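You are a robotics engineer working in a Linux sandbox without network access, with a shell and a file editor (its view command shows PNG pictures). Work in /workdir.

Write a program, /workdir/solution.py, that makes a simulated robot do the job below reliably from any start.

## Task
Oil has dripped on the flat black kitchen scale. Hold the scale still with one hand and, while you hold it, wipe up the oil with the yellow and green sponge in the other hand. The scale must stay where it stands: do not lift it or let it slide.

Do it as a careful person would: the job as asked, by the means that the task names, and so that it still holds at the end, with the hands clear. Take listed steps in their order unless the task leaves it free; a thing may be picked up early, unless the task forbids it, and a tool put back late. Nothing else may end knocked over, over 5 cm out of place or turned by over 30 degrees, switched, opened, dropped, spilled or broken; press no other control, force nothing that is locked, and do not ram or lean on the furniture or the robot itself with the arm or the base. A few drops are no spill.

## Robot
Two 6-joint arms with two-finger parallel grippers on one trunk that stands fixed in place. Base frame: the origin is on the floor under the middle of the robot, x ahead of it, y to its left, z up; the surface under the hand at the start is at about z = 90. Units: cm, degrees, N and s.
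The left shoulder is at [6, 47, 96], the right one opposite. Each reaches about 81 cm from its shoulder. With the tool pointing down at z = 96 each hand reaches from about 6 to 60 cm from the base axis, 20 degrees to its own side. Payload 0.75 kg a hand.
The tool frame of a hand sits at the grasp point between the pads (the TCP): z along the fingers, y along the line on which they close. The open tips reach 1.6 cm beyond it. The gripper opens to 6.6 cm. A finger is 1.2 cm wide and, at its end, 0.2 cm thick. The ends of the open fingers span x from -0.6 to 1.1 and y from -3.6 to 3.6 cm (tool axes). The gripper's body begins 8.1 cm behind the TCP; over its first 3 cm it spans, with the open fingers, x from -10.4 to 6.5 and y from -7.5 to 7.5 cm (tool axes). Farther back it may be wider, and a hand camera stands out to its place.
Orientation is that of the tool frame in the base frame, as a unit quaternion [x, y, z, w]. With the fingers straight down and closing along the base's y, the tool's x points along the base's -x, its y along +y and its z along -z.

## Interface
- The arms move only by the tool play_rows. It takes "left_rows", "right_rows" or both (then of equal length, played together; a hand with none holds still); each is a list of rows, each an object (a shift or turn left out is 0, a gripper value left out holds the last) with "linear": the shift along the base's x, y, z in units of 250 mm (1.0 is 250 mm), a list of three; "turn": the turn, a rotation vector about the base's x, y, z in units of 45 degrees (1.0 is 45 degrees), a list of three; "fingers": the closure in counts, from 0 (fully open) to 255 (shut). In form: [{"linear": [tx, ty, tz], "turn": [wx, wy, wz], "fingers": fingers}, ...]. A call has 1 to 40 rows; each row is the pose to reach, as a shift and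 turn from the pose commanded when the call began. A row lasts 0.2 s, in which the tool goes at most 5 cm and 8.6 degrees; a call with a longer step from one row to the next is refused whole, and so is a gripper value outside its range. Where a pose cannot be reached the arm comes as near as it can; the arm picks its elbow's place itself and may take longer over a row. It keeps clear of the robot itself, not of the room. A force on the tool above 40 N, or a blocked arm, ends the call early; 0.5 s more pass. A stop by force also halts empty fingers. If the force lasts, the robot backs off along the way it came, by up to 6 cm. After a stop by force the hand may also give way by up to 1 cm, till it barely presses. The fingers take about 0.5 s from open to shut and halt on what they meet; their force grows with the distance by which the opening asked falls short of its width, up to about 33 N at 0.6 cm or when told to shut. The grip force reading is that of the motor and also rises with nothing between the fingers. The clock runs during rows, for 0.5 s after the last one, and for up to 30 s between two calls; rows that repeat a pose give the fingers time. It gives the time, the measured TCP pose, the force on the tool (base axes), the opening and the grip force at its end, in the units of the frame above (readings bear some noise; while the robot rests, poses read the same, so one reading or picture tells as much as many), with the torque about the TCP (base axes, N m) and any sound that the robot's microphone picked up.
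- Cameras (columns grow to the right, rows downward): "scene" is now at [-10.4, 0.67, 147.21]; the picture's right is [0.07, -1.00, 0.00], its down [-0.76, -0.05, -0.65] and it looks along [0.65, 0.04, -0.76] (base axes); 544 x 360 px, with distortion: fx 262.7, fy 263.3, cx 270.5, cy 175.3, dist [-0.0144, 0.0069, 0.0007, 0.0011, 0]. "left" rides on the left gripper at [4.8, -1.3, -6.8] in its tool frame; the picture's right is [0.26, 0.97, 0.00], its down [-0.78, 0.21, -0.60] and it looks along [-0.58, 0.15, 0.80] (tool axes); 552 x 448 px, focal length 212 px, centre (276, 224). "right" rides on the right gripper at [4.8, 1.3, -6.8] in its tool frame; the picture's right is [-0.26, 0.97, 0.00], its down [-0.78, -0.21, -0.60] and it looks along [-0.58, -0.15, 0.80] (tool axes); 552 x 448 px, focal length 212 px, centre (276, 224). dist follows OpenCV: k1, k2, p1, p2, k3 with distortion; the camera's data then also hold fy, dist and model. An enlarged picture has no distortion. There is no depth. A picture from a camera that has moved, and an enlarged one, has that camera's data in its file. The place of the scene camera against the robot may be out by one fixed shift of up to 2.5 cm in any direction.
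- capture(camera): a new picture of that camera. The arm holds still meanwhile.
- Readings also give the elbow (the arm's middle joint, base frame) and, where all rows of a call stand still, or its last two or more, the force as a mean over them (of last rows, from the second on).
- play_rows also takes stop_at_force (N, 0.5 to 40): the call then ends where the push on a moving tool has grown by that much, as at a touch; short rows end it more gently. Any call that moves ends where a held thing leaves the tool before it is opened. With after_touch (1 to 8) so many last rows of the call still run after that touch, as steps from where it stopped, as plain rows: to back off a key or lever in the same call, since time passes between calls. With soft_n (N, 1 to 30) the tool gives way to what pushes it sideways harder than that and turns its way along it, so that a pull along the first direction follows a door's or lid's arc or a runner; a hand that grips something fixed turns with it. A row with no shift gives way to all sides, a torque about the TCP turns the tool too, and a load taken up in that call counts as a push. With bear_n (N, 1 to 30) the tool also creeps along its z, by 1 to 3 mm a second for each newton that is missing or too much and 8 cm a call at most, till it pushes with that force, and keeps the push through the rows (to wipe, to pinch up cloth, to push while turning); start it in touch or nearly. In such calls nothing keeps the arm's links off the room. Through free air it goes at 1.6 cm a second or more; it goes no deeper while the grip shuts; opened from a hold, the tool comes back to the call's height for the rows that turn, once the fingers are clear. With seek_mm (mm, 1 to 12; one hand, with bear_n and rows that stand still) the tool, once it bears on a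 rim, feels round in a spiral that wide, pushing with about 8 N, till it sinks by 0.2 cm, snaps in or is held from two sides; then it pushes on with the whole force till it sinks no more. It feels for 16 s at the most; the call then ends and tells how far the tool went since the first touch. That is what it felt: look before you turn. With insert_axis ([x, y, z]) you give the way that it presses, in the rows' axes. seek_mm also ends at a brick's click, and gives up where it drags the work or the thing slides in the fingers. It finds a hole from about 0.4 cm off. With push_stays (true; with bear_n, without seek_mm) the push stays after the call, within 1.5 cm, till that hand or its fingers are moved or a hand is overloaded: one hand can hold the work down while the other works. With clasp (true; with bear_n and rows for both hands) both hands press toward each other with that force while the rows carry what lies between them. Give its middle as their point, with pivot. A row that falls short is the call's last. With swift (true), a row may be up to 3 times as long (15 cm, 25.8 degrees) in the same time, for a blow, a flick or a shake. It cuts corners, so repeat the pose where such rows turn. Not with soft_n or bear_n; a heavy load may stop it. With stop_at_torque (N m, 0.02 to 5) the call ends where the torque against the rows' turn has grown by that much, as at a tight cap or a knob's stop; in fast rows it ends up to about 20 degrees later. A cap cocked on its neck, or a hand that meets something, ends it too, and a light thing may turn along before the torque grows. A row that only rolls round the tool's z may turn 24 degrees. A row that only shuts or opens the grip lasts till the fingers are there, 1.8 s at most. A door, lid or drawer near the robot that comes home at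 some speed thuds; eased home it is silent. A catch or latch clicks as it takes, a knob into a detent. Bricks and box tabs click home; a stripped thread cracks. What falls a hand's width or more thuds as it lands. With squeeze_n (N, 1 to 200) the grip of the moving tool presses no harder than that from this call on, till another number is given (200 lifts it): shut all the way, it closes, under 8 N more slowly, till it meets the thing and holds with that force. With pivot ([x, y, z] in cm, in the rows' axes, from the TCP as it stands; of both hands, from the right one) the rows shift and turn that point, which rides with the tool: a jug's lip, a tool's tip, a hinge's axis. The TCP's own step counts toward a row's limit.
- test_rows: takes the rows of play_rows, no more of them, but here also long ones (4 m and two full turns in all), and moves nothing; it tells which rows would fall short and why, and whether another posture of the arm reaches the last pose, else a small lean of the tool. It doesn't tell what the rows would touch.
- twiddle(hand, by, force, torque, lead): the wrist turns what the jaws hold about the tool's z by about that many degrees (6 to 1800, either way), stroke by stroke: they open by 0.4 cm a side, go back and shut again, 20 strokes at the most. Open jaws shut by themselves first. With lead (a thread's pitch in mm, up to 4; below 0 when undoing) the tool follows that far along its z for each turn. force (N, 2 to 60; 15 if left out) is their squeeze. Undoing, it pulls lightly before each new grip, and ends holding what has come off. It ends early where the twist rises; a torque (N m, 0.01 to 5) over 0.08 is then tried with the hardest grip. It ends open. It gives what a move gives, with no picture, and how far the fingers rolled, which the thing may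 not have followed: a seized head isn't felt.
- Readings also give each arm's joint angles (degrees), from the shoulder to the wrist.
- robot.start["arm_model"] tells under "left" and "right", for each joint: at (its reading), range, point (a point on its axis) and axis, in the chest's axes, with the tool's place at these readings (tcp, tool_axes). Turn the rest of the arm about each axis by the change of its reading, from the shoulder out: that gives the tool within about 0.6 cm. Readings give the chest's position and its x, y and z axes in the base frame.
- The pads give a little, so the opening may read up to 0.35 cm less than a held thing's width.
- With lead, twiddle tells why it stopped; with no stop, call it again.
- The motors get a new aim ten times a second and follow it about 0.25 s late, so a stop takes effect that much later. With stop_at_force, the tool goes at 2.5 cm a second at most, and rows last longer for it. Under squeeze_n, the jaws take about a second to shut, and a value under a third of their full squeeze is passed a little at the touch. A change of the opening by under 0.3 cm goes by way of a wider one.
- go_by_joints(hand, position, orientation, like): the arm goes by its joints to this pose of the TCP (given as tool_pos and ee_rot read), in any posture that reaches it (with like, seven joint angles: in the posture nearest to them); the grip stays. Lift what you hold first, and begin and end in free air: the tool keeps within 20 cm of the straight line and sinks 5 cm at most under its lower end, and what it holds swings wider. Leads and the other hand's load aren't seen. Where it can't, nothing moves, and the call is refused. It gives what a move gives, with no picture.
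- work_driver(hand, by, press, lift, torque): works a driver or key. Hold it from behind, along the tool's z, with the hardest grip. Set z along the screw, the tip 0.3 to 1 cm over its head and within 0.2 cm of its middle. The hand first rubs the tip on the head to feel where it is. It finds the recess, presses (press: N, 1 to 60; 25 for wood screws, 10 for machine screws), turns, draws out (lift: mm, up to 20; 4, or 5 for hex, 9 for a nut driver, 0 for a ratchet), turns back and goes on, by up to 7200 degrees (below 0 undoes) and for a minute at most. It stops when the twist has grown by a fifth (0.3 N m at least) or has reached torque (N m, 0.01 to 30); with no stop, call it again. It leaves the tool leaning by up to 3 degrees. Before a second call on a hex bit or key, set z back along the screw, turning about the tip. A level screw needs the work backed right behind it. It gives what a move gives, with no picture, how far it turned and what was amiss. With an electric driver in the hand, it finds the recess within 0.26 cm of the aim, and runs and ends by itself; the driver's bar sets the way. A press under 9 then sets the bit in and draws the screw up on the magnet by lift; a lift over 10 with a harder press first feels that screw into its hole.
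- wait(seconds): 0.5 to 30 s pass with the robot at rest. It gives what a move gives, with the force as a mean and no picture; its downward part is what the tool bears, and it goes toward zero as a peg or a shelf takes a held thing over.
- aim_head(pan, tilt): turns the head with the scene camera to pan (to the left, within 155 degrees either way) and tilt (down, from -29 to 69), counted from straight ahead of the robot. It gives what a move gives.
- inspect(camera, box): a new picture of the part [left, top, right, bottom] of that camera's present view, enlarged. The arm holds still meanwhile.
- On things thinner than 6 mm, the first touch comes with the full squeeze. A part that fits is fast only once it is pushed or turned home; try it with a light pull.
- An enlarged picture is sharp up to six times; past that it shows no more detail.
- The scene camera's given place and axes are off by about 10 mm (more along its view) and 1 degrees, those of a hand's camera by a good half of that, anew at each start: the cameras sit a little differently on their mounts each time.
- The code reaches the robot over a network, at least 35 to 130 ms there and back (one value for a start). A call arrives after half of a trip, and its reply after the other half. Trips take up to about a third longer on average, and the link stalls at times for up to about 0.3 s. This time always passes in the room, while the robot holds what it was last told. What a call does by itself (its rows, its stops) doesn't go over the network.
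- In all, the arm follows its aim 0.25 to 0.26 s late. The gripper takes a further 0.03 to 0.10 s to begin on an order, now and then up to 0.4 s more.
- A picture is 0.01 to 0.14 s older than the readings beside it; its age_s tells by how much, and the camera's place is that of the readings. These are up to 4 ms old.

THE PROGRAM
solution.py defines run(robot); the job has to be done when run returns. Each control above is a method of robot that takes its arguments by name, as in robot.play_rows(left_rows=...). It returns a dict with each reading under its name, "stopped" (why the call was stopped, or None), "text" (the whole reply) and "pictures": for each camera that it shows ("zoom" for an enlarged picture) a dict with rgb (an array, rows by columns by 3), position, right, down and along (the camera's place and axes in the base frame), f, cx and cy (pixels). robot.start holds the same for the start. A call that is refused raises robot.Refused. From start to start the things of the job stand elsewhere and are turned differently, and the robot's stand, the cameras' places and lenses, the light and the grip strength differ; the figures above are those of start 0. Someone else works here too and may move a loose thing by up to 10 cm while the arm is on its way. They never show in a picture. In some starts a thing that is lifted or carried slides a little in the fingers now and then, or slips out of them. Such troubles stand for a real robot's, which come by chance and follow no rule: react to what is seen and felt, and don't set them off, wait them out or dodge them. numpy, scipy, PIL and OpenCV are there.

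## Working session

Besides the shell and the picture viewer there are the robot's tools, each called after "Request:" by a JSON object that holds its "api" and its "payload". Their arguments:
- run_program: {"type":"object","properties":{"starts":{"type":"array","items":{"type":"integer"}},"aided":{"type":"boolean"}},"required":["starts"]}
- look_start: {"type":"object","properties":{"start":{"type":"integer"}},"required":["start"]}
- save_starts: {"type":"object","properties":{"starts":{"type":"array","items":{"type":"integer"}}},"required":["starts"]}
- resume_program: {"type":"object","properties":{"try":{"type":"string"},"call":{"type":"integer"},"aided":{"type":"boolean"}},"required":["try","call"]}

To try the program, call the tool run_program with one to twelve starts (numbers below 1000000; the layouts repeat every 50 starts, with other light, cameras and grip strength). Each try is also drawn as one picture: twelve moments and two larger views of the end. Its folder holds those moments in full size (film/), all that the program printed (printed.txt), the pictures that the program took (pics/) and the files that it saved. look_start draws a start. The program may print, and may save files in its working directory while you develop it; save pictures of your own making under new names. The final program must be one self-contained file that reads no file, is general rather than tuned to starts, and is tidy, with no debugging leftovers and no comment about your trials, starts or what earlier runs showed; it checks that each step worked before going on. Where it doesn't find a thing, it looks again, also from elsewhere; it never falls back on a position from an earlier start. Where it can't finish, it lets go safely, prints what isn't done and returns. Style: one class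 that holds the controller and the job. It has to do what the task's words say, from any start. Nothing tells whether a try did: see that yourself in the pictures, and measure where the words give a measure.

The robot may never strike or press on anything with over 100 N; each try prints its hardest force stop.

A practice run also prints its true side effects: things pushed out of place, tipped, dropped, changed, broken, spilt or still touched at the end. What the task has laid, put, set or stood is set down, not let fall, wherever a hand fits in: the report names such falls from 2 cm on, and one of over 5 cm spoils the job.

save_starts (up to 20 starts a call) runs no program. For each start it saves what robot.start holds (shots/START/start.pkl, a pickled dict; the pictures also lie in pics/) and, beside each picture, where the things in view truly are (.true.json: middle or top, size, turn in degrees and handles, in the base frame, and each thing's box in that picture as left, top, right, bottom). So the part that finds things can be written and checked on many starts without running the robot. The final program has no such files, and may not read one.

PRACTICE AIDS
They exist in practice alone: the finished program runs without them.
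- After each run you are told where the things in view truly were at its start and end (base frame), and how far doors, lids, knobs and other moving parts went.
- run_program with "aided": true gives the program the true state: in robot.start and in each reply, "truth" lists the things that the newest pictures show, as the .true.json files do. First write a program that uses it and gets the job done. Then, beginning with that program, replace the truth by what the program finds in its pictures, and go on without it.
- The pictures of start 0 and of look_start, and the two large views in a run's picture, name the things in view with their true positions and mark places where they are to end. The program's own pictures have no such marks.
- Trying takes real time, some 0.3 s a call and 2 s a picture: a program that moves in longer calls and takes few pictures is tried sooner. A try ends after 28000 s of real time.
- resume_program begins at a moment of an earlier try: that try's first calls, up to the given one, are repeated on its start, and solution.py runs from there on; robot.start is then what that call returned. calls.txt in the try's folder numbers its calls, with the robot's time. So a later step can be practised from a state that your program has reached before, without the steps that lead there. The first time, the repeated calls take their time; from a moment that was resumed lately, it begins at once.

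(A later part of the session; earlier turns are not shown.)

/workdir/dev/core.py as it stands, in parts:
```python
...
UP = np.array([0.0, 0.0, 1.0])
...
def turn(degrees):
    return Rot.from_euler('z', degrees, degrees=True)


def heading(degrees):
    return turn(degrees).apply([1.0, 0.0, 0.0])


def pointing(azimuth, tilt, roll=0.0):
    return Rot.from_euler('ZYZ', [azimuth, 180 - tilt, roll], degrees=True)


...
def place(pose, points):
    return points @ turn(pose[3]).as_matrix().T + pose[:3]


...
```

View /workdir/dev/t.png

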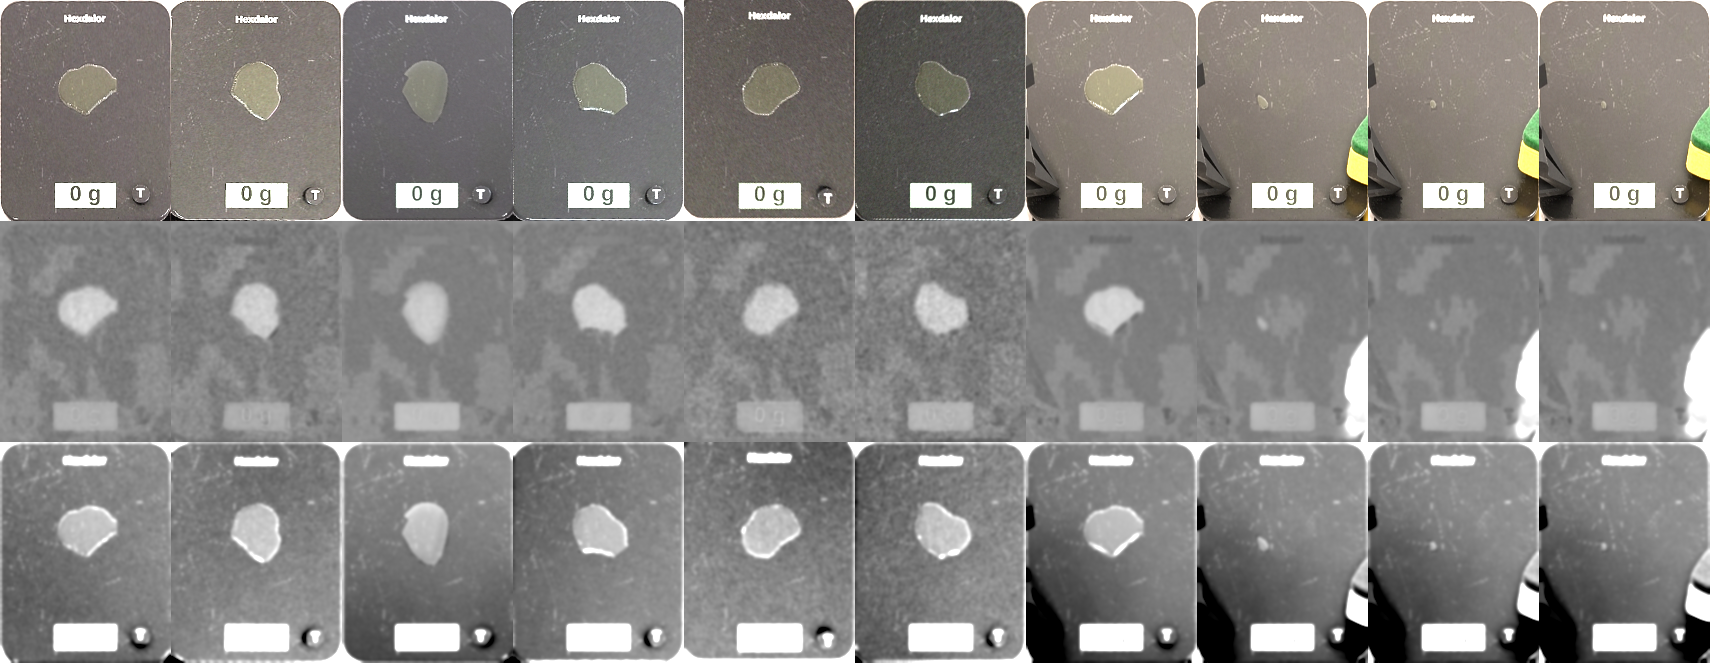

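```bash
cd /workdir; cat > dev/clear.py <<'E'
import sys; sys.path.insert(0,'dev')
from core import *
from scipy.spatial import cKDTree
def box(x,y,z,s=0.8): return np.stack(np.meshgrid(*[np.linspace(a,b,int((b-a)/s)+2) for a,b in (x,y,z)]),-1).reshape(-1,3)
def body(gap,side):
    P=[box((-3,2.8),(-7.5,7.5),(-11.1,-8.1)),box((-11.2,-3),(-2.2,2.2),(-13,-8.8)),box((3,6.5),(side*1.3-1.4,side*1.3+1.4),(-8.3,-5.3)),box((-4,4),(-4,4),(-24,-11),1.3)]
    for z in np.arange(-8,1.7,0.6):
        w=min(3.3,0.3+0.55*(1.6-z)); h=min(1.9,0.6+0.25*(1.6-z))
        for sg in(1,-1): P.append(box((-h,h),(gap/2,gap/2+w),(z,z))*[1,sg,1])
    return np.concatenate(P)
SH={'l':np.array([6,47,96.]),'r':np.array([6,-47,96.])}
bearing=lambda v: np.degrees(np.arctan2(v[1],v[0]))
stretch=lambda h,p,R: np.linalg.norm(p-20*R.apply(UP)-SH[h])
BL,BR=body(0,-1),body(3.2,1)
sp=box((-4.2,4.2),(-3,3),(0,3.2))
for pref in (60,75,90):
  for lt in (32,):
    rows=[]
    for c in ((42,-1),(43,5),(42,11),(49,10),(47,-1)):
        for yaw in range(0,360,10):
            pose=np.array([*c,91.8,yaw]); oil=place(pose,np.array([0,2.3,0]))
            spots=[place(pose,np.array([x,y,0])) for x,y in((-6.3,-8.8),(-6.3,8.8),(6.3,8.8))]
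            s=max(spots,key=lambda s:(s-oil)@heading(pref))
            RL=pointing(bearing(s-SH['l'])-30,lt,180); pL=s-1.6*RL.apply(UP)
            tree=cKDTree(pL+RL.apply(BL))
            az=bearing(oil-SH['r']); t=next((t for t in range(25,48) if stretch('r',oil+4.8*UP+heading(az),pointing(az,t))<59.5),48)
            RR=pointing(az,t); d=9e9; ds=9e9
            for a in(-.8,.8):
                for b in(-4,-2,0,2,4):
                    for z in (2,4.8):
                        p=oil+a*heading(az)+b*heading(az+90)
                        d=min(d,tree.query(p+z*UP+RR.apply(BR))[0].min()); 
                    ds=min(ds,tree.query(p+turn(az).apply(sp))[0].min())
            rows.append((d,ds,t,stretch('l',pL+14*UP,RL),(pL+RL.apply(BL))[:,0].max(),*c,yaw))
    r=np.array(rows); print(pref,lt,'min',r[:,:5].min(0).round(1),'max',r[:,:5].max(0).round(1),'pct',np.percentile(r[:,:2],[5,25],axis=0).round(1).tolist(),'worst',r[r[:,0].argmin()].round(1).tolist())
E
python3 dev/clear.py
```

```text
60 32 min [ 0.1  0.2 25.  41.6 39.9] max [ 6.7  6.2 48.  69.4 65.4] pct [[0.2, 0.3], [1.6, 1.1]] worst [0.1, 0.4, 25.0, 63.1, 59.3, 43.0, 5.0, 100.0]
75 32 min [ 0.   0.3 25.  41.6 38.6] max [ 6.7  6.2 48.  67.8 65.4] pct [[0.1, 0.3], [1.8, 1.0]] worst [0.0, 0.8, 25.0, 49.8, 39.7, 42.0, -1.0, 100.0]
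90 32 min [ 0.   0.1 25.  41.6 38.4] max [ 6.7  6.2 48.  66.6 65.3] pct [[0.1, 0.3], [1.7, 0.8]] worst [0.0, 0.1, 25.0, 52.0, 39.0, 42.0, -1.0, 120.0]
```

```bash
cd /workdir; ls; ls dev runs; cat dev/core.py
```

```text
dev
pics
runs
shots
solution.py
start0
dev:
base.py
clear.py
collect.py
core.py
ev1.py
ev2.py
ev3.py
job0.py
ls.py
m0.png
m1.png
m2.png
mont.py
t.png
t2.png
tile.py
tips.pkl
tips.py
tips2.py

runs:
003_start3
004_start3
005_start3
006_start3
007_start0
007_start11
007_start16
007_start2
007_start23
007_start29
007_start7
007_start8
008_start3
import cv2
import numpy as np
from scipy.optimize import least_squares
from scipy.spatial.transform import Rotation as Rot

UP = np.array([0.0, 0.0, 1.0])
TABLE_Z = 90.0
SPONGE_SIZE, SPONGE_CORNER, SPONGE_TOP, SCOURER = (9.0, 6.0), 0.8, TABLE_Z + 3.2, 0.7
SCALE_SIZE, SCALE_CORNER, SCALE_TOP = (17.0, 22.0), 2.0, TABLE_Z + 1.8
DISPLAY_AT, DISPLAY_SIZE = (0.0, -8.5), (6.05, 2.45)
BUTTON_AT = (5.5, -8.6)
FINGER = np.array([[1.05, 0.86, -0.4], [0.62, 0.03, 1.6], [-0.35, 0.0, 1.5], [-1.3, 0.25, -1.4]])


def turn(degrees):
    return Rot.from_euler('z', degrees, degrees=True)


def heading(degrees):
    return turn(degrees).apply([1.0, 0.0, 0.0])


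def pointing(azimuth, tilt, roll=0.0):
    return Rot.from_euler('ZYZ', [azimuth, 180 - tilt, roll], degrees=True)


def project(view, points):
    ray = points - view['position']
    depth = np.maximum(ray @ view['along'], 0.1)
    x, y = ray @ view['right'] / depth, ray @ view['down'] / depth
    if view.get('dist') is not None:
        k1, k2, p1, p2 = view['dist'][:4]
        r2 = x * x + y * y
        gain = 1 + k1 * r2 + k2 * r2 * r2
        x, y = x * gain + 2 * p1 * x * y + p2 * (r2 + 2 * x * x), y * gain + p1 * (r2 + 2 * y * y) + 2 * p2 * x * y
    return np.stack([view['cx'] + view['f'] * x, view['cy'] + view.get('fy', view['f']) * y], -1) - 0.5


def sample(image, pixels):
    pixels = np.clip(pixels, -1e4, 1e4).astype(np.float32)
    return cv2.remap(image.astype(np.float32), pixels[..., 0], pixels[..., 1], cv2.INTER_LINEAR,
                     borderMode=cv2.BORDER_CONSTANT, borderValue=(np.nan,) * 3)


def grid(half_x, half_y, cell):
    x, y = (np.arange(-round(h / cell), round(h / cell) + 1) * cell for h in (half_x, half_y))
    return np.stack([*np.meshgrid(x, y), np.zeros((len(y), len(x)))], -1)


def outside(points, size, corner, at=(0.0, 0.0)):
    q = np.abs(points[..., :2] - at) - np.array(size) / 2 + corner
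    return np.linalg.norm(np.maximum(q, 0), axis=-1) + np.minimum(q.max(-1), 0) - corner


def pieces(line, length):
    points = [a + (b - a) * t for a, b in zip(line[:-1], line[1:])
              for t in np.linspace(0, 1, max(1, round(np.linalg.norm(b - a) / length)), endpoint=False)]
    points.append(line[-1])
    return np.stack([points[:-1], points[1:]], 1)


def rim(size, corner, length, at=(0.0, 0.0)):
    line = [np.append((np.array(size) / 2 - corner) * sign + at, 0) + corner * heading(90 * k + a)
            for k, sign in enumerate([(1, 1), (-1, 1), (-1, -1), (1, -1)]) for a in (0, 30, 60, 90)]
    return pieces(np.array(line + line[:1]), length)


def place(pose, points):
    return points @ turn(pose[3]).as_matrix().T + pose[:3]


def tipped(view, tip):
    r = Rot.from_rotvec([tip[0], tip[1], 0], degrees=True)
    pivot = view.get('tcp', view['position'])
    return {**view, 'position': pivot + r.apply(view['position'] - pivot),
            **{k: r.apply(view[k]) for k in ('right', 'down', 'along')}}


def fit_edges(feature, draw, guess, spread, reaches, step):
    """draw(params) -> pixel segments (n, 2, 2); feature is high on the inner side."""
    feature = cv2.GaussianBlur(feature.astype(np.float32), (0, 0), 0.7)
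    guess = params = np.array(guess, float)
    for reach in reaches:
        ends = draw(params)
        middle, run = ends.mean(1), ends[:, 1] - ends[:, 0]
        normal = run[:, ::-1] * [-1, 1] / (np.linalg.norm(run, axis=1, keepdims=True) + 1e-9)
        shifts = np.arange(-reach - 1.5, reach + 1.6, 0.5)
        profile = sample(feature, middle[:, None] + shifts[:, None] * normal[:, None])
        drop = np.nan_to_num(profile[:, :-6] - profile[:, 6:])
        seen = np.isfinite(profile[:, len(shifts) // 2])
        peak = drop.max(1, keepdims=True)
        offset = shifts[3:-3][drop.argmax(1)][:, None]
        weight = np.maximum(drop - 0.6 * peak, 0) * (np.abs(shifts[3:-3] - offset) <= 2) + 1e-9
        offset = (weight * shifts[3:-3]).sum(1) / weight.sum(1)
        use = seen & (peak[:, 0] > step)
        if use.sum() < 12:
            return params, 0.0, 0.0
        goal = middle + offset[:, None] * normal

        def miss(p):
            return ((draw(p).mean(1) - goal) * normal).sum(1)[use]

        soft = max(0.7, reach / 4)
        params = least_squares(lambda p: np.r_[np.arcsinh(miss(p) / soft), 2 * (p - guess) / spread], params,
                               x_scale=spread, loss='soft_l1', max_nfev=15).x
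    hits = (np.abs(miss(params)) < 1.5).sum()
    return params, hits / max(seen.sum(), 1), seen.mean()


def finger_lines(gap):
    return [(FINGER + [0, gap / 2, 0]) * [1, side, 1] for side in (1, -1)]


def calibrate(picture, tcp, rot, gap):
    """Shift of a hand camera on its mount (tool axes), from where it sees the fingertips."""
    a, b = finger_lines(gap)
    edges = np.concatenate([pieces(a, 0.12), pieces(b[::-1], 0.12)])
    matrix = rot.as_matrix()
    dark = -np.log(picture['rgb'].max(2) + 20.0)
    smooth = cv2.GaussianBlur(dark.astype(np.float32), (0, 0), 1.5)

    def draw(shift):
        return project(picture, tcp + (edges - shift) @ matrix.T)

    def contrast(shift):
        ends = draw(shift)
        run = ends[:, 1] - ends[:, 0]
        normal = 3 * run[:, ::-1] * [-1, 1] / np.linalg.norm(run, axis=1, keepdims=True)
        inner, outer = sample(smooth, np.stack([ends.mean(1) - normal, ends.mean(1) + normal]))
        return np.nansum(np.clip(inner - outer, -0.5, 0.5))

    axis = np.arange(-1.2, 1.21, 0.2)
    guess = max((np.array([x, y, z]) for x in axis for y in axis for z in axis[::2]), key=contrast)
    shift, score, _ = fit_edges(dark, draw, guess, np.full(3, 0.5), (6, 4, 2, 2), 0.15)
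    return shift, score


def hand_view(picture, tcp, rot, shift, gap):
    view = {**picture, 'position': picture['position'] + rot.apply(shift), 'tcp': tcp}
    hidden = np.zeros(picture['rgb'].shape[:2], np.uint8)
    for line in finger_lines(gap):
        a, b, c, d = project(view, tcp + rot.apply(line))
        cv2.fillPoly(hidden, [np.int32([b + 12 * (a - b), b, c, c + 12 * (d - c)])], 1)
    hidden = cv2.dilate(hidden, np.ones((13, 13), np.uint8))
    view['rgb'] = np.where(hidden[..., None], np.nan, picture['rgb']).astype(np.float32)
    return view


def find_sponge(view, near, radius):
    rgb = view['rgb'].astype(np.float32)
    cell = 0.2
    plane = grid(radius, radius, cell) + [near[0], near[1], SPONGE_TOP]
    r, g, b = np.moveaxis(cv2.GaussianBlur(np.nan_to_num(sample(rgb, project(view, plane))), (0, 0), 1), -1, 0)
    green = (g > 1.25 * r + 3) & (g > 1.15 * b + 3)
    count, labels, stats, _ = cv2.connectedComponentsWithStats(green.astype(np.uint8))
    areas = stats[:, cv2.CC_STAT_AREA] * cell ** 2 / np.prod(SPONGE_SIZE)
    border = rim(SPONGE_SIZE, SPONGE_CORNER, 0.3)
    found = []
    for k in range(1, count):
        if not 0.3 < areas[k] < 2.5:
            continue
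        (x, y), (w, h), yaw = cv2.minAreaRect(plane[labels == k][:, :2].astype(np.float32))
        for guess in ([x, y, SPONGE_TOP, yaw + 90 * (w < h)], [x, y, SPONGE_TOP, yaw + 90 * (w >= h)]):
            edges = border - SCOURER * UP * faces(view, guess, border, 0.1)[:, None, None]
            found.append(fit_pose(view, rgb[..., 1] - rgb[..., 0], edges, guess, (24, 16, 10, 6, 3, 2), 8))
            if found[-1]['score'] > 0.8:
                break
    return max(found, key=lambda f: f['score'], default=None)


def faces(view, pose, border, slope):
    ends = place(np.array(pose), border)
    normal = np.cross(ends[:, 1] - ends[:, 0], UP)
    ray = view['position'] - ends.mean(1)
    return (normal * ray).sum(1) / np.linalg.norm(normal, axis=1) > slope * ray[:, 2]


def fit_pose(view, feature, edges, guess, reaches, step):
    spread = np.array([3, 3, 1.5, 10, 4, 4] if 'tcp' in view else [3, 3, 1.5, 10, 1, 1], float)
    p, score, seen = fit_edges(feature, lambda p: project(tipped(view, p[4:]), place(p, edges)),
                               [*guess, 0, 0], spread, reaches, step)
    return {'pose': p[:4], 'tip': p[4:], 'score': score, 'seen': seen, 'edges': edges, 'view': tipped(view, p[4:])}


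def find_scale(view, near, radius, yaws):
    cell = 0.4
    light = np.log(view['rgb'].astype(np.float32)[..., 1] + 20)
    plane = grid(radius + 16, radius + 16, cell) + [near[0], near[1], SCALE_TOP]
    flat = sample(light, project(view, plane))
    dark, bright = np.nanpercentile(flat, [5, 85])
    flat = np.nan_to_num(np.clip((flat - (dark + bright) / 2) / (bright - dark) * 4, -1, 1)).astype(np.float32)
    best = (-np.inf, None)
    for yaw in yaws:
        local = grid(16, 16, cell) @ turn(yaw).as_matrix()
        gap, display = outside(local, SCALE_SIZE, SCALE_CORNER), outside(local, DISPLAY_SIZE, 0, DISPLAY_AT) < 0
        pattern = np.where(display, 5.0, np.where(gap < 0, -1.0, gap < 3))
        match = cv2.matchTemplate(flat, pattern.astype(np.float32), cv2.TM_CCORR) / np.abs(pattern).sum()
        _, score, _, (col, row) = cv2.minMaxLoc(match)
        if score > best[0]:
            best = (score, [*plane[row + len(local) // 2, col + len(local) // 2], yaw])
    border = rim(SCALE_SIZE, SCALE_CORNER, 0.6)
    edges = np.concatenate([border[~faces(view, best[1], border, 0.02)],
                            rim(DISPLAY_SIZE, 0.01, 0.3, DISPLAY_AT)[:, ::-1]])
    fit = fit_pose(view, -light, edges, best[1], (16, 10, 6, 3, 2), 0.25)
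    fit['match'] = best[0]
    return fit
```

```bash
cd /workdir; cat dev/job0.py; cat dev/clear.py
```

```text
np.set_printoptions(precision=2, suppress=True, linewidth=200)
LOG = open('log.txt', 'w')
def log(*a): print(*a, file=LOG, flush=True)
SHOULDER = {'left': np.array([6, 47, 96.]), 'right': np.array([6, -47, 96.])}
PARK = {'left': np.array([28, 33, 110.]), 'right': np.array([28, -40, 110.])}
def bearing(v): return np.degrees(np.arctan2(v[1], v[0]))
def wrap(a): return (a + 180) % 360 - 180
def stretch(hand, pos, rot): return np.linalg.norm(pos - 20 * rot.apply(UP) - SHOULDER[hand])
def S(f): return f and f"{f['pose']} tip {f['tip']} sc {f['score']:.2f} seen {f['seen']:.2f} m {f.get('match',0):.2f}"

class Job:
    def __init__(self, robot):
        self.robot = robot; self.state = dict(robot.start); self.shift = {}
    def pos(self, h): return np.array(self.state[h + '_tool_pos'], float)
    def rot(self, h): return Rot.from_quat(self.state[h + '_ee_rot'])
    def gap(self, h): return self.state[h + '_finger_gap']
    def play(self, tag='', **kw):
        r = self.robot.play_rows(**kw); self.state.update(r)
        for h in ('left', 'right'):
            if h + '_rows' in kw: log(f"{r['time']:.1f}", tag, h[0], self.pos(h), 'F', r[h + '_contact_force'], 'gap', self.gap(h), r[h + '_grip_force'], r['stopped'], [l for l in r['text'].split('\n') if ':' not in l[:42] or 'sound' in l or 'press' in l])
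        return r
    def rows(self, h, pos, rot, pace=3.0, fingers=None):
        shift = pos - self.pos(h); twist = (rot * self.rot(h).inv()).as_rotvec(degrees=True)
        n = min(39, int(np.ceil(max(np.linalg.norm(shift) / pace, np.linalg.norm(twist) / 6.5, 1))))
        extra = {} if fingers is None else {'fingers': fingers}
        return [{'linear': (shift * t / 25).tolist(), 'turn': (twist * t / 45).tolist(), **extra} for t in [*np.arange(1, n + 1) / n, 1]]
    def move(self, h, pos, rot, pace=3.0, fingers=None, within=0.5, tries=3, **kw):
        for _ in range(tries):
            r = self.play('move', **{h + '_rows': self.rows(h, pos, rot, pace, fingers)}, **kw)
            if np.linalg.norm(self.pos(h) - pos) < within or r['stopped']: break
        return r
    def picture(self, c): return self.robot.capture(camera=c)['pictures'][c]
    def look(self, h): return hand_view(self.picture(h), self.pos(h), self.rot(h), self.shift[h], self.gap(h))
    def zoom(self, at, half):
        u = project(self.scene, at); w = half * self.scene['f'] / ((at - self.scene['position']) @ self.scene['along'])
        return self.robot.inspect(camera='scene', box=[int(u[0] - w), int(u[1] - w * .66), int(u[0] + w), int(u[1] + w * .66)])['pictures']['zoom']
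    def survey(self):
        for h in PARK: self.move(h, PARK[h], pointing(0, 0), within=2)
        self.state.update(self.robot.aim_head(pan=-5, tilt=47))
        for h in PARK: self.shift[h], s = calibrate(self.picture(h), self.pos(h), self.rot(h), self.gap(h)); log(h, self.shift[h], s)
        self.scene = self.picture('scene')
        self.scale = find_scale(self.scene, (44, 5), 22, range(0, 360, 5)); log(S(self.scale))
        self.sponge = find_sponge(self.scene, (40, -15), 28); log(S(self.sponge))
        self.oil = place(self.scale['pose'], np.array([0, 2.3, 0]))
    def grasp(self, squeeze):
        oil = np.array([*self.oil[:2], SCALE_TOP + 3]); az = bearing(oil - SHOULDER['right'])
        self.tilt = tilt = next((t for t in range(25, 48) if stretch('right', oil, pointing(az, t)) < 59), 48)
        pose = self.sponge['pose'].copy(); pose[2] = SPONGE_TOP
        az = (pose[3] + 60) % 180 - 60; tip = Rot.identity(); log('tilt', tilt, 'az', az)
        def goal(d):
            az_ = az + (pose[3] - az + 90) % 180 - 90
            return pose[:3] - 0.9 * UP + d * (UP - 0.7 * heading(az_)), tip.inv() * pointing(az_, tilt)
        self.move('right', goal(13)[0], goal(13)[1], within=2)
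        for d in (8, 5, 3.3):
            self.move('right', *goal(d), pace=1.5, within=0.4)
            f = find_sponge(self.look('right'), pose, 14); log(d, S(f))
            pose, tip = f['pose'], Rot.from_rotvec([*f['tip'], 0], degrees=True)
            log('err', turn(-az).apply(self.pos('right') - goal(d)[0]))
        self.move('right', *goal(0), pace=0.8, within=0.3)
        log('err', turn(-az).apply(self.pos('right') - goal(0)[0]))
        log(S(find_sponge(self.look('right'), pose, 14)))
        self.home = goal(0); self.tip = tip
        self.zoom(pose[:3], 12)
        self.play('grip', right_rows=[{'fingers': 255}] * 3, squeeze_n=squeeze)
        self.picture('right'); self.zoom(pose[:3], 12)
        self.move('right', self.home[0] + 3.2 * UP, self.home[1], pace=1.5, within=0.4, tries=4)
        self.picture('right'); self.zoom(pose[:3], 12)
    def hold(self, force):
        pose = self.scale['pose'].copy(); pose[2] = SCALE_TOP
        spots = [np.array([x, y, 0]) for x in (-6, 6) for y in (-8.3, 8.3) if (x, y) != (6, -8.3)]
        spot = max(spots, key=lambda s: place(pose, s) @ heading(110))
        R = pointing(-80, 32, 180); tip = Rot.identity()
        self.move('left', np.array([33, 25, 108.]), pointing(45, 0), fingers=255, within=3)
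        for d in (14, 8, 3):
            p = place(pose, spot) + d * UP - 1.6 * R.apply(UP)
            self.move('left', p, tip.inv() * R, within=0.5)
            f = find_scale(self.look('left'), pose, 6, pose[3] + np.arange(-8, 9, 4)); log(d, S(f))
            if d > 5: pose = f['pose']
        self.scale_pose = pose
        self.move('left', place(pose, spot) + 1.0 * UP - 1.6 * R.apply(UP), R, pace=1)
        r = self.play('press', left_rows=[{}] * 12, bear_n=force, push_stays=True, insert_axis=[0, 0, -1]); log(r['text'])
        self.picture('left'); self.zoom(self.scale['pose'][:3], 18)
    def wipe(self, force):
        oil = place(self.scale_pose, np.array([0, 2.3, 0])); az = bearing(oil - SHOULDER['right'])
        R = self.tip.inv() * pointing(az, self.tilt); side = heading(az + 90)
        standby = oil - 16 * heading(az); standby[2] = SCALE_TOP + 3.7
        self.move('right', self.pos('right'), R, within=1)
        for k in range(3):
            p = oil - 2.5 * side; p[2] = SCALE_TOP + 3.7
            self.move('right', p, R, pace=2)
            self.move('right', p - 1.0 * UP, R, pace=1)
            self.zoom(self.scale['pose'][:3], 18)
            r = self.play('press', right_rows=[{}] * 8, bear_n=force, insert_axis=[0, 0, -1])
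            if k == 0: log(r['text'])
            self.zoom(self.scale['pose'][:3], 18); self.picture('right')
            path = [*np.linspace(0, 5, 6)[1:], *np.linspace(5, 0, 6)[1:]] * (k + 1)
            r = self.play('wipe', right_rows=[{'linear': (side * s / 25).tolist()} for s in path], bear_n=force, insert_axis=[0, 0, -1])
            if k == 0: log(r['text'])
            self.zoom(self.scale['pose'][:3], 18)
            self.move('right', np.array([*self.pos('right')[:2], SCALE_TOP + 3.7]), R, pace=1, tries=4)
            self.move('right', standby, R, pace=2)
            self.zoom(self.scale['pose'][:3], 18); self.picture('left'); log('left', self.pos('left'), self.state['left_contact_force'])

def run(robot):
    j = Job(robot); j.survey(); j.grasp(12); j.hold(10); j.wipe(5)
import sys; sys.path.insert(0,'dev')
from core import *
from scipy.spatial import cKDTree
def box(x,y,z,s=0.8): return np.stack(np.meshgrid(*[np.linspace(a,b,int((b-a)/s)+2) for a,b in (x,y,z)]),-1).reshape(-1,3)
def body(gap,side):
    P=[box((-3,2.8),(-7.5,7.5),(-11.1,-8.1)),box((-11.2,-3),(-2.2,2.2),(-13,-8.8)),box((3,6.5),(side*1.3-1.4,side*1.3+1.4),(-8.3,-5.3)),box((-4,4),(-4,4),(-24,-11),1.3)]
    for z in np.arange(-8,1.7,0.6):
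        w=min(3.3,0.3+0.55*(1.6-z)); h=min(1.9,0.6+0.25*(1.6-z))
        for sg in(1,-1): P.append(box((-h,h),(gap/2,gap/2+w),(z,z))*[1,sg,1])
    return np.concatenate(P)
SH={'l':np.array([6,47,96.]),'r':np.array([6,-47,96.])}
bearing=lambda v: np.degrees(np.arctan2(v[1],v[0]))
stretch=lambda h,p,R: np.linalg.norm(p-20*R.apply(UP)-SH[h])
BL,BR=body(0,-1),body(3.2,1)
sp=box((-4.2,4.2),(-3,3),(0,3.2))
for pref in (60,75,90):
  for lt in (32,):
    rows=[]
    for c in ((42,-1),(43,5),(42,11),(49,10),(47,-1)):
        for yaw in range(0,360,10):
            pose=np.array([*c,91.8,yaw]); oil=place(pose,np.array([0,2.3,0]))
            spots=[place(pose,np.array([x,y,0])) for x,y in((-6.3,-8.8),(-6.3,8.8),(6.3,8.8))]
            s=max(spots,key=lambda s:(s-oil)@heading(pref))
            RL=pointing(bearing(s-SH['l'])-30,lt,180); pL=s-1.6*RL.apply(UP)
            tree=cKDTree(pL+RL.apply(BL))
            az=bearing(oil-SH['r']); t=next((t for t in range(25,48) if stretch('r',oil+4.8*UP+heading(az),pointing(az,t))<59.5),48)
            RR=pointing(az,t); d=9e9; ds=9e9
            for a in(-.8,.8):
                for b in(-4,-2,0,2,4):
                    for z in (2,4.8):
                        p=oil+a*heading(az)+b*heading(az+90)
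                        d=min(d,tree.query(p+z*UP+RR.apply(BR))[0].min()); 
                    ds=min(ds,tree.query(p+turn(az).apply(sp))[0].min())
            rows.append((d,ds,t,stretch('l',pL+14*UP,RL),(pL+RL.apply(BL))[:,0].max(),*c,yaw))
    r=np.array(rows); print(pref,lt,'min',r[:,:5].min(0).round(1),'max',r[:,:5].max(0).round(1),'pct',np.percentile(r[:,:2],[5,25],axis=0).round(1).tolist(),'worst',r[r[:,0].argmin()].round(1).tolist())
```

```bash
cd /workdir; ls runs/008_start3 runs/008_start3/pics; cat runs/008_start3/log.txt | cut -c1-260; cat dev/ev3.py; cat dev/tile.py; cat shots/3/*.true.json | head -80
```

```text
runs/008_start3:
calls.txt
film
film.png
log.txt
pics
printed.txt
solution.py

runs/008_start3/pics:
000_left.json
000_left.png
000_right.json
000_right.png
000_scene.json
000_scene.png
005_left.json
005_left.png
006_right.json
006_right.png
007_scene.json
007_scene.png
010_right.json
010_right.png
013_right.json
013_right.png
015_right.json
015_right.png
017_right.json
017_right.png
018_zoom.json
018_zoom.png
021_right.json
021_right.png
022_zoom.json
022_zoom.png
025_right.json
025_right.png
026_zoom.json
026_zoom.png
030_left.json
030_left.png
032_left.json
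032_left.png
036_left.json
036_left.png
040_left.json
040_left.png
041_zoom.json
041_zoom.png
048_zoom.json
048_zoom.png
050_zoom.json
050_zoom.png
051_right.json
051_right.png
054_zoom.json
054_zoom.png
060_zoom.json
060_zoom.png
061_left.json
061_left.png
065_zoom.json
065_zoom.png
068_zoom.json
068_zoom.png
069_right.json
069_right.png
072_zoom.json
072_zoom.png
079_zoom.json
079_zoom.png
080_left.json
080_left.png
084_zoom.json
084_zoom.png
087_zoom.json
087_zoom.png
088_right.json
088_right.png
091_zoom.json
091_zoom.png
097_zoom.json
097_zoom.png
098_left.json
098_left.png
2.4 move l [ 28.19  32.81 110.26] F [11.6, -7.0, 7.0] gap 6.59 0.0 None ["left joints allow a turn about the tool's z of: [200.0, -140.0]"]
4.4 move r [ 28.26 -39.76 110.11] F [11.5, 4.3, 5.3] gap 6.59 0.1 None ["right joints allow a turn about the tool's z of: [150.0, -190.0]"]
left [ 0.13  0.28 -0.15] 1.0
right [-0.7   0.38  0.04] 1.0
[ 44.58   0.52  90.75 270.01] tip [-0.25  0.19] sc 1.00 seen 1.00 m 0.80
[ 31.35 -15.03  94.1   66.71] tip [-0.23 -0.3 ] sc 1.00 seen 1.00 m 0.00
tilt 25 az 66.70865180507614
9.2 move r [ 27.34 -23.86 105.81] F [-0.6, -1.4, 5.7] gap 6.59 0.1 None ["right joints allow a turn about the tool's z of: [200.0, -140.0]"]
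11.1 move r [ 29.23 -20.24 100.26] F [1.0, -1.1, 7.2] gap 6.59 0.0 None ["right joints allow a turn about the tool's z of: [200.0, -140.0]"]
8 [ 30.31 -15.48  94.11  64.42] tip [-1.82  0.87] sc 0.94 seen 0.89 m 0.00
err [ 0.8  -1.11 -0.95]
12.3 move r [ 28.76 -18.67  98.24] F [1.6, 0.0, 6.8] gap 6.59 0.0 None ["right joints allow a turn about the tool's z of: [200.0, -150.0]"]
5 [ 30.22 -15.51  94.04  64.55] tip [-1.85  0.73] sc 1.00 seen 1.00 m 0.00
err [ 0.02 -0.04  0.1 ]
13.6 move r [ 29.26 -17.64  96.37] F [-0.4, -3.4, 5.8] gap 6.59 0.0 None ["right joints allow a turn about the tool's z of: [200.0, -150.0]"]
3.3 [ 30.26 -15.47  93.9   64.45] tip [-2.02  0.77] sc 0.98 seen 1.00 m 0.00
err [-0.08 -0.03  0.07]
15.7 move r [ 30.16 -15.61  92.86] F [-3.1, -5.4, 4.8] gap 6.59 0.0 None ["right joints allow a turn about the tool's z of: [200.0, -150.0]"]
err [-0.17  0.03 -0.14]
[ 30.36 -14.97  93.96  65.68] tip [-4.27 -4.91] sc 0.96 seen 0.74 m 0.00
21.1 grip r [ 30.16 -15.44  92.77] F [-2.7, -2.9, 3.2] gap 3.61 9.1 None ["right joints allow a turn about the tool's z of: [200.0, -150.0]"]
22.6 move r [ 30.15 -15.51  94.8 ] F [-0.6, 0.5, -9.6] gap 3.4 8.3 None ["right joints allow a turn about the tool's z of: [190.0, -150.0]"]
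23.9 move r [ 30.3  -15.47  96.35] F [6.7, 6.7, -3.9] gap 3.3 9.9 None ["right joints allow a turn about the tool's z of: [190.0, -150.0]"]
26.2 move l [ 32.63  25.38 108.09] F [-9.3, 9.6, -8.2] gap 0.0 24.9 None ["left joints allow a turn about the tool's z of: [260.0, -90.0]"]
29.0 move l [ 36.28   7.37 107.18] F [-4.3, 6.6, 0.8] gap 0.0 24.7 None ["left joints allow a turn about the tool's z of: [310.0, -30.0]"]
14 [ 42.77   0.29  91.33 271.54] tip [-0.9 -2. ] sc 0.99 seen 0.86 m 0.67
30.5 move l [ 34.45   6.76 100.54] F [5.0, -4.2, 6.0] gap 0.0 24.9 None ["left joints allow a turn about the tool's z of: [310.0, -30.0]"]
8 [ 43.04   0.51  91.37 271.47] tip [-0.64 -2.59] sc 0.90 seen 0.74 m 0.48
31.8 move l [34.13  7.05 96.35] F [1.9, -2.4, 7.1] gap 0.0 24.5 None ["left joints allow a turn about the tool's z of: [300.0, -40.0]"]
32.7 move l [34.52  7.14 95.69] F [-2.5, 2.2, 3.5] gap 0.0 24.9 None ["left joints allow a turn about the tool's z of: [300.0, -40.0]"]
3 [ 39.06   0.39  90.9  270.86] tip [-2.32  0.69] sc 0.37 seen 0.61 m 0.36
34.0 move l [34.57  7.15 93.67] F [3.1, -1.8, 7.9] gap 0.0 25.0 None ["left joints allow a turn about the tool's z of: [300.0, -40.0]"]
37.0 press l [34.61  7.   93.1 ] F [-0.1, 1.5, 14.7] gap 0.0 24.6 None ['left_still pressing with: 10', "left joints allow a turn about the tool's z of: [300.0, -40.0]"]
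time: 37.0
left_tool_pos: [34.61, 7.0, 93.1]
left_ee_rot: [0.734, -0.617, 0.218, 0.18]
left_contact_force: [-0.1, 1.5, 14.7]
left_mean force: [1.13, 0.88, 13.35]
left_still pressing with: 10
left_wrist_torque: [0.2, 0.13, -0.11]
left_finger_gap: 0.0
left_grip_force: 24.6
left_joint angles: [47.7, 13.9, 0.0, 103.5, 28.5, 37.2, 128.5]
left_elbow: [14.8, 37.39, 123.7]
right_tool_pos: [30.41, -15.42, 96.62]
right_ee_rot: [-0.518, 0.821, 0.129, 0.203]
right_contact_force: [6.5, 4.7, -3.4]
right_mean force: [5.72, 5.66, -2.54]
right_wrist_torque: [-0.09, 0.12, 0.05]
right_finger_gap: 3.23
right_grip_force: 9.9
right_joint angles: [48.6, -4.8, 0.0, 118.6, 11.5, 40.0, -23.0]
right_elbow: [8.3, -44.4, 126.39]
left joints allow a turn about the tool's z of: [300.0, -40.0]
chest position: [-0.02, 0.01, 96.0]
chest axes: [[1.0, 0.0, 0.0002], [0.0, 1.0, -0.0001], [-0.0002, 0.0001, 1.0]]
head pan, tilt: [-5.1, 47.0]
38.5 move r [ 30.39 -15.45  96.45] F [2.5, 1.7, -5.1] gap 3.23 10.0 None ['left_still pressing with: 10', "right joints allow a turn about the tool's z of: [170.0, -180.0]"]
41.7 move r [47.04 -0.79 96.13] F [-17.6, -16.8, -4.8] gap 3.23 9.2 None ['left_still pressing with: 10', "right joints allow a turn about the tool's z of: [180.0, -170.0]"]
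42.6 move r [47.25 -0.98 95.56] F [-17.8, -18.4, -4.6] gap 3.23 10.0 None ['left_still pressing with: 10', "right joints allow a turn about the tool's z of: [180.0, -170.0]"]
43.8 move r [47.34 -0.96 95.  ] F [2.4, 3.2, 6.1] gap 3.23 9.8 None ['left_still pressing with: 10', "right joints allow a turn about the tool's z of: [180.0, -170.0]"]
44.8 move r [47.46 -1.03 94.31] F [8.4, 9.3, 8.9] gap 3.25 10.4 None ['left_still pressing with: 10', "right joints allow a turn about the tool's z of: [180.0, -170.0]"]
47.0 press r [47.52 -1.01 93.99] F [9.8, 11.6, 9.9] gap 3.28 10.5 None ['left_still pressing with: 10', "right joints allow a turn about the tool's z of: [180.0, -170.0]"]
time: 47.0
left_tool_pos: [34.62, 6.99, 93.09]
left_ee_rot: [0.735, -0.616, 0.219, 0.182]
left_contact_force: [-0.3, 2.3, 14.4]
left_mean force: [-0.53, 2.31, 14.18]
left_still pressing with: 10
left_wrist_torque: [0.2, 0.2, -0.15]
left_finger_gap: 0.0
left_grip_force: 25.4
left_joint angles: [47.6, 13.9, 0.0, 103.6, 28.8, 37.0, 128.4]
left_elbow: [14.8, 37.39, 123.7]
right_tool_pos: [47.52, -1.01, 93.99]
right_ee_rot: [-0.413, 0.878, 0.105, 0.216]
right_contact_force: [9.8, 11.6, 9.9]
right_mean force: [8.83, 9.54, 9.54]
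right_wrist_torque: [-0.37, 0.32, -0.06]
right_finger_gap: 3.28
right_grip_force: 10.5
right_joint angles: [47.4, 37.6, 0.0, 61.0, 2.2, 53.8, -4.0]
right_elbow: [21.62, -30.1, 116.1]
right joints allow a turn about the tool's z of: [180.0, -170.0]
chest position: [-0.03, 0.01, 96.0]
chest axes: [[1.0, 0.0, 0.0003], [0.0, 1.0, -0.0001], [-0.0003, 0.0001, 1.0]]
head pan, tilt: [-5.1, 47.0]
49.7 wipe r [46.62 -0.24 93.9 ] F [-1.8, 3.0, 5.7] gap 3.25 10.8 None ['left_still pressing with: 10', "right joints allow a turn about the tool's z of: [180.0, -170.0]"]
time: 49.7
left_tool_pos: [34.63, 6.98, 93.09]
left_ee_rot: [0.735, -0.616, 0.22, 0.182]
left_contact_force: [-2.8, 3.1, 16.4]
left_still pressing with: 10
left_wrist_torque: [0.15, 0.16, -0.14]
left_finger_gap: 0.0
left_grip_force: 24.4
left_joint angles: [47.6, 13.9, 0.0, 103.6, 28.8, 37.0, 128.3]
left_elbow: [14.8, 37.39, 123.7]
right_tool_pos: [46.62, -0.24, 93.9]
right_ee_rot: [-0.417, 0.876, 0.111, 0.214]
right_contact_force: [-1.8, 3.0, 5.7]
right_wrist_torque: [0.14, -0.03, -0.06]
right_finger_gap: 3.25
right_grip_force: 10.8
right_joint angles: [48.3, 37.5, 0.0, 61.3, 2.6, 53.4, -3.6]
right_elbow: [21.31, -29.8, 116.21]
right joints allow a turn about the tool's z of: [180.0, -170.0]
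chest position: [-0.03, 0.01, 96.0]
chest axes: [[1.0, 0.0, 0.0004], [0.0, 1.0, -0.0002], [-0.0004, 0.0002, 1.0]]
head pan, tilt: [-5.1, 47.0]
50.9 move r [47.22 -1.09 94.8 ] F [-17.8, -18.9, -4.8] gap 3.23 10.1 None ['left_still pressing with: 10', "right joints allow a turn about the tool's z of: [170.0, -170.0]"]
52.1 move r [46.95 -0.57 95.24] F [-15.7, -18.2, -4.5] gap 3.23 9.5 None ['left_still pressing with: 10', "right joints allow a turn about the tool's z of: [170.0, -170.0]"]
53.1 move r [46.65 -0.09 95.14] F [6.2, 5.6, 4.0] gap 3.23 10.1 None ['left_still pressing with: 10', "right joints allow a turn about the tool's z of: [170.0, -170.0]"]
55.6 move r [ 35.16 -11.85  95.12] F [12.7, 11.9, -0.6] gap 3.23 9.4 None ['left_still pressing with: 10', "right joints allow a turn about the tool's z of: [170.0, -170.0]"]
left [34.62  6.97 93.09] [-1.7, 4.6, 14.7]
58.4 move r [46.87 -0.87 96.55] F [-17.9, -17.8, -4.9] gap 3.23 10.5 None ['left_still pressing with: 10', "right joints allow a turn about the tool's z of: [170.0, -170.0]"]
59.3 move r [47.23 -1.06 95.66] F [-9.8, -10.0, 0.2] gap 3.23 10.2 None ['left_still pressing with: 10', "right joints allow a turn about the tool's z of: [180.0, -170.0]"]
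60.5 move r [47.34 -0.91 94.78] F [-1.0, 0.0, 6.4] gap 3.23 10.2 None ['left_still pressing with: 10', "right joints allow a turn about the tool's z of: [180.0, -170.0]"]
62.7 press r [47.5  -0.85 94.14] F [5.5, 6.7, 9.1] gap 3.25 10.4 None ['left_still pressing with: 10', "right joints allow a turn about the tool's z of: [180.0, -170.0]"]
68.9 wipe r [46.32  0.41 93.89] F [-3.9, 7.1, 12.4] gap 3.02 8.9 None ['left_still pressing with: 10', "right joints allow a turn about the tool's z of: [180.0, -170.0]"]
70.2 move r [47.14 -0.76 94.21] F [-17.4, -16.1, -2.3] gap 3.04 10.5 None ['left_still pressing with: 10', "right joints allow a turn about the tool's z of: [170.0, -170.0]"]
71.3 move r [46.69  0.01 95.07] F [-7.2, -9.4, 0.1] gap 3.04 11.0 None ['left_still pressing with: 10', "right joints allow a turn about the tool's z of: [170.0, -170.0]"]
72.3 move r [46.4   0.47 94.99] F [0.0, -1.4, 0.3] gap 3.04 10.8 None ['left_still pressing with: 10', "right joints allow a turn about the tool's z of: [170.0, -170.0]"]
73.3 move r [46.35  0.51 95.  ] F [2.4, 2.2, -1.8] gap 3.04 10.5 None ['left_still pressing with: 10', "right joints allow a turn about the tool's z of: [170.0, -170.0]"]
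75.9 move r [ 35.13 -11.84  95.8 ] F [11.8, 12.3, 0.1] gap 3.04 10.7 None ['left_still pressing with: 10', "right joints allow a turn about the tool's z of: [170.0, -170.0]"]
left [34.64  6.95 93.08] [-1.8, 3.3, 14.9]
78.6 move r [46.86 -0.92 96.25] F [-17.3, -17.0, -4.6] gap 3.04 11.0 None ['left_still pressing with: 10', "right joints allow a turn about the tool's z of: [180.0, -170.0]"]
79.5 move r [47.26 -0.91 95.58] F [-16.9, -18.4, -5.1] gap 3.04 10.4 None ['left_still pressing with: 10', "right joints allow a turn about the tool's z of: [180.0, -170.0]"]
80.7 move r [47.43 -0.98 94.57] F [6.3, 8.0, 7.0] gap 3.04 11.1 None ['left_still pressing with: 10', "right joints allow a turn about the tool's z of: [180.0, -170.0]"]
83.0 press r [47.57 -0.93 94.04] F [11.1, 13.3, 9.7] gap 3.07 12.0 None ['left_still pressing with: 10', "right joints allow a turn about the tool's z of: [180.0, -170.0]"]
89.7 wipe r [46.6  -0.09 93.89] F [-6.3, 0.8, 7.9] gap 3.07 12.1 None ['left_still pressing with: 10', "right joints allow a turn about the tool's z of: [180.0, -170.0]"]
90.9 move r [47.13 -1.04 94.34] F [-16.1, -17.5, -2.1] gap 3.04 10.9 None ['left_still pressing with: 10', "right joints allow a turn about the tool's z of: [170.0, -170.0]"]
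92.1 move r [46.92 -0.48 95.02] F [-11.2, -13.4, -2.0] gap 3.02 10.9 None ['left_still pressing with: 10', "right joints allow a turn about the tool's z of: [170.0, -170.0]"]
93.0 move r [46.61 -0.02 95.14] F [-0.6, -0.5, 1.8] gap 3.02 10.6 None ['left_still pressing with: 10', "right joints allow a turn about the tool's z of: [170.0, -170.0]"]
95.6 move r [ 35.47 -11.62  95.44] F [12.2, 12.9, -0.4] gap 3.02 11.0 None ['left_still pressing with: 10', "right joints allow a turn about the tool's z of: [170.0, -170.0]"]
left [34.65  6.92 93.08] [0.1, 1.7, 15.4]
import sys, glob, pickle, json; sys.path.insert(0,'dev')
from core import *
from PIL import Image
np.set_printoptions(precision=2, suppress=True, linewidth=200)
def load(f):
    v={k:(np.array(x) if isinstance(x,list) else x) for k,x in json.load(open(f[:-4]+'.json')).items()}
    v['rgb']=np.array(Image.open(f).convert('RGB')); return v
items=[]
for d in sorted(glob.glob('runs/007_*'))[:6]:
    items.append((sorted(glob.glob(d+'/pics/*scene.png'))[1],sorted(glob.glob(d+'/pics/*zoom.png'))[0]))
for n in ('041','060','079','097'): items.append(('runs/008_start3/pics/007_scene.png',f'runs/008_start3/pics/{n}_zoom.png'))
tiles=[]
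for a,b in items:
    sc=find_scale(load(a),(44,5),22,range(0,360,5)); v=load(b)
    f=find_scale(v,sc['pose'],4,sc['pose'][3]+np.arange(-8,9,4))
    g=grid(8.5,11,0.1)[::-1]
    rgb=np.nan_to_num(sample(v['rgb'],project(f['view'],place(f['pose'],g))))
    s=cv2.GaussianBlur(rgb,(0,0),1.5)
    c=(s[...,1]-s[...,2])/(s.mean(2)+10); inner=outside(g,(15,14),2,(0,2))<0
    c-=np.median(c[inner]); l=np.log(s.mean(2)+10); l-=np.median(l[inner])
    print(b,round(f['score'],2),'bg',np.median(rgb[inner],0),'ctr',np.median(rgb[75:95,75:95].reshape(-1,3),0),'c',np.median(c[75:95,75:95]).round(3),'mad',(1.48*np.median(abs(c[inner]))).round(4),'max',c[inner].max().round(3))
    tiles.append(np.vstack([np.clip(rgb*2.2,0,255),np.repeat(np.clip(128+c*700,0,255)[...,None],3,2),np.repeat(np.clip(128+l*400,0,255)[...,None],3,2)]).astype(np.uint8))
Image.fromarray(np.hstack(tiles)).save('dev/t.png')
import sys, numpy as np
from PIL import Image
out=sys.argv[1]; n=int(sys.argv[2]); ims=[Image.open(f).convert('RGB') for f in sys.argv[3:]]
w=max(i.width for i in ims); h=max(i.height for i in ims)
M=Image.new('RGB',(w*n,h*((len(ims)+n-1)//n)))
for k,i in enumerate(ims): M.paste(i,(w*(k%n),h*(k//n)))
M.save(out)cat: 'shots/3/*.true.json': No such file or directory
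```

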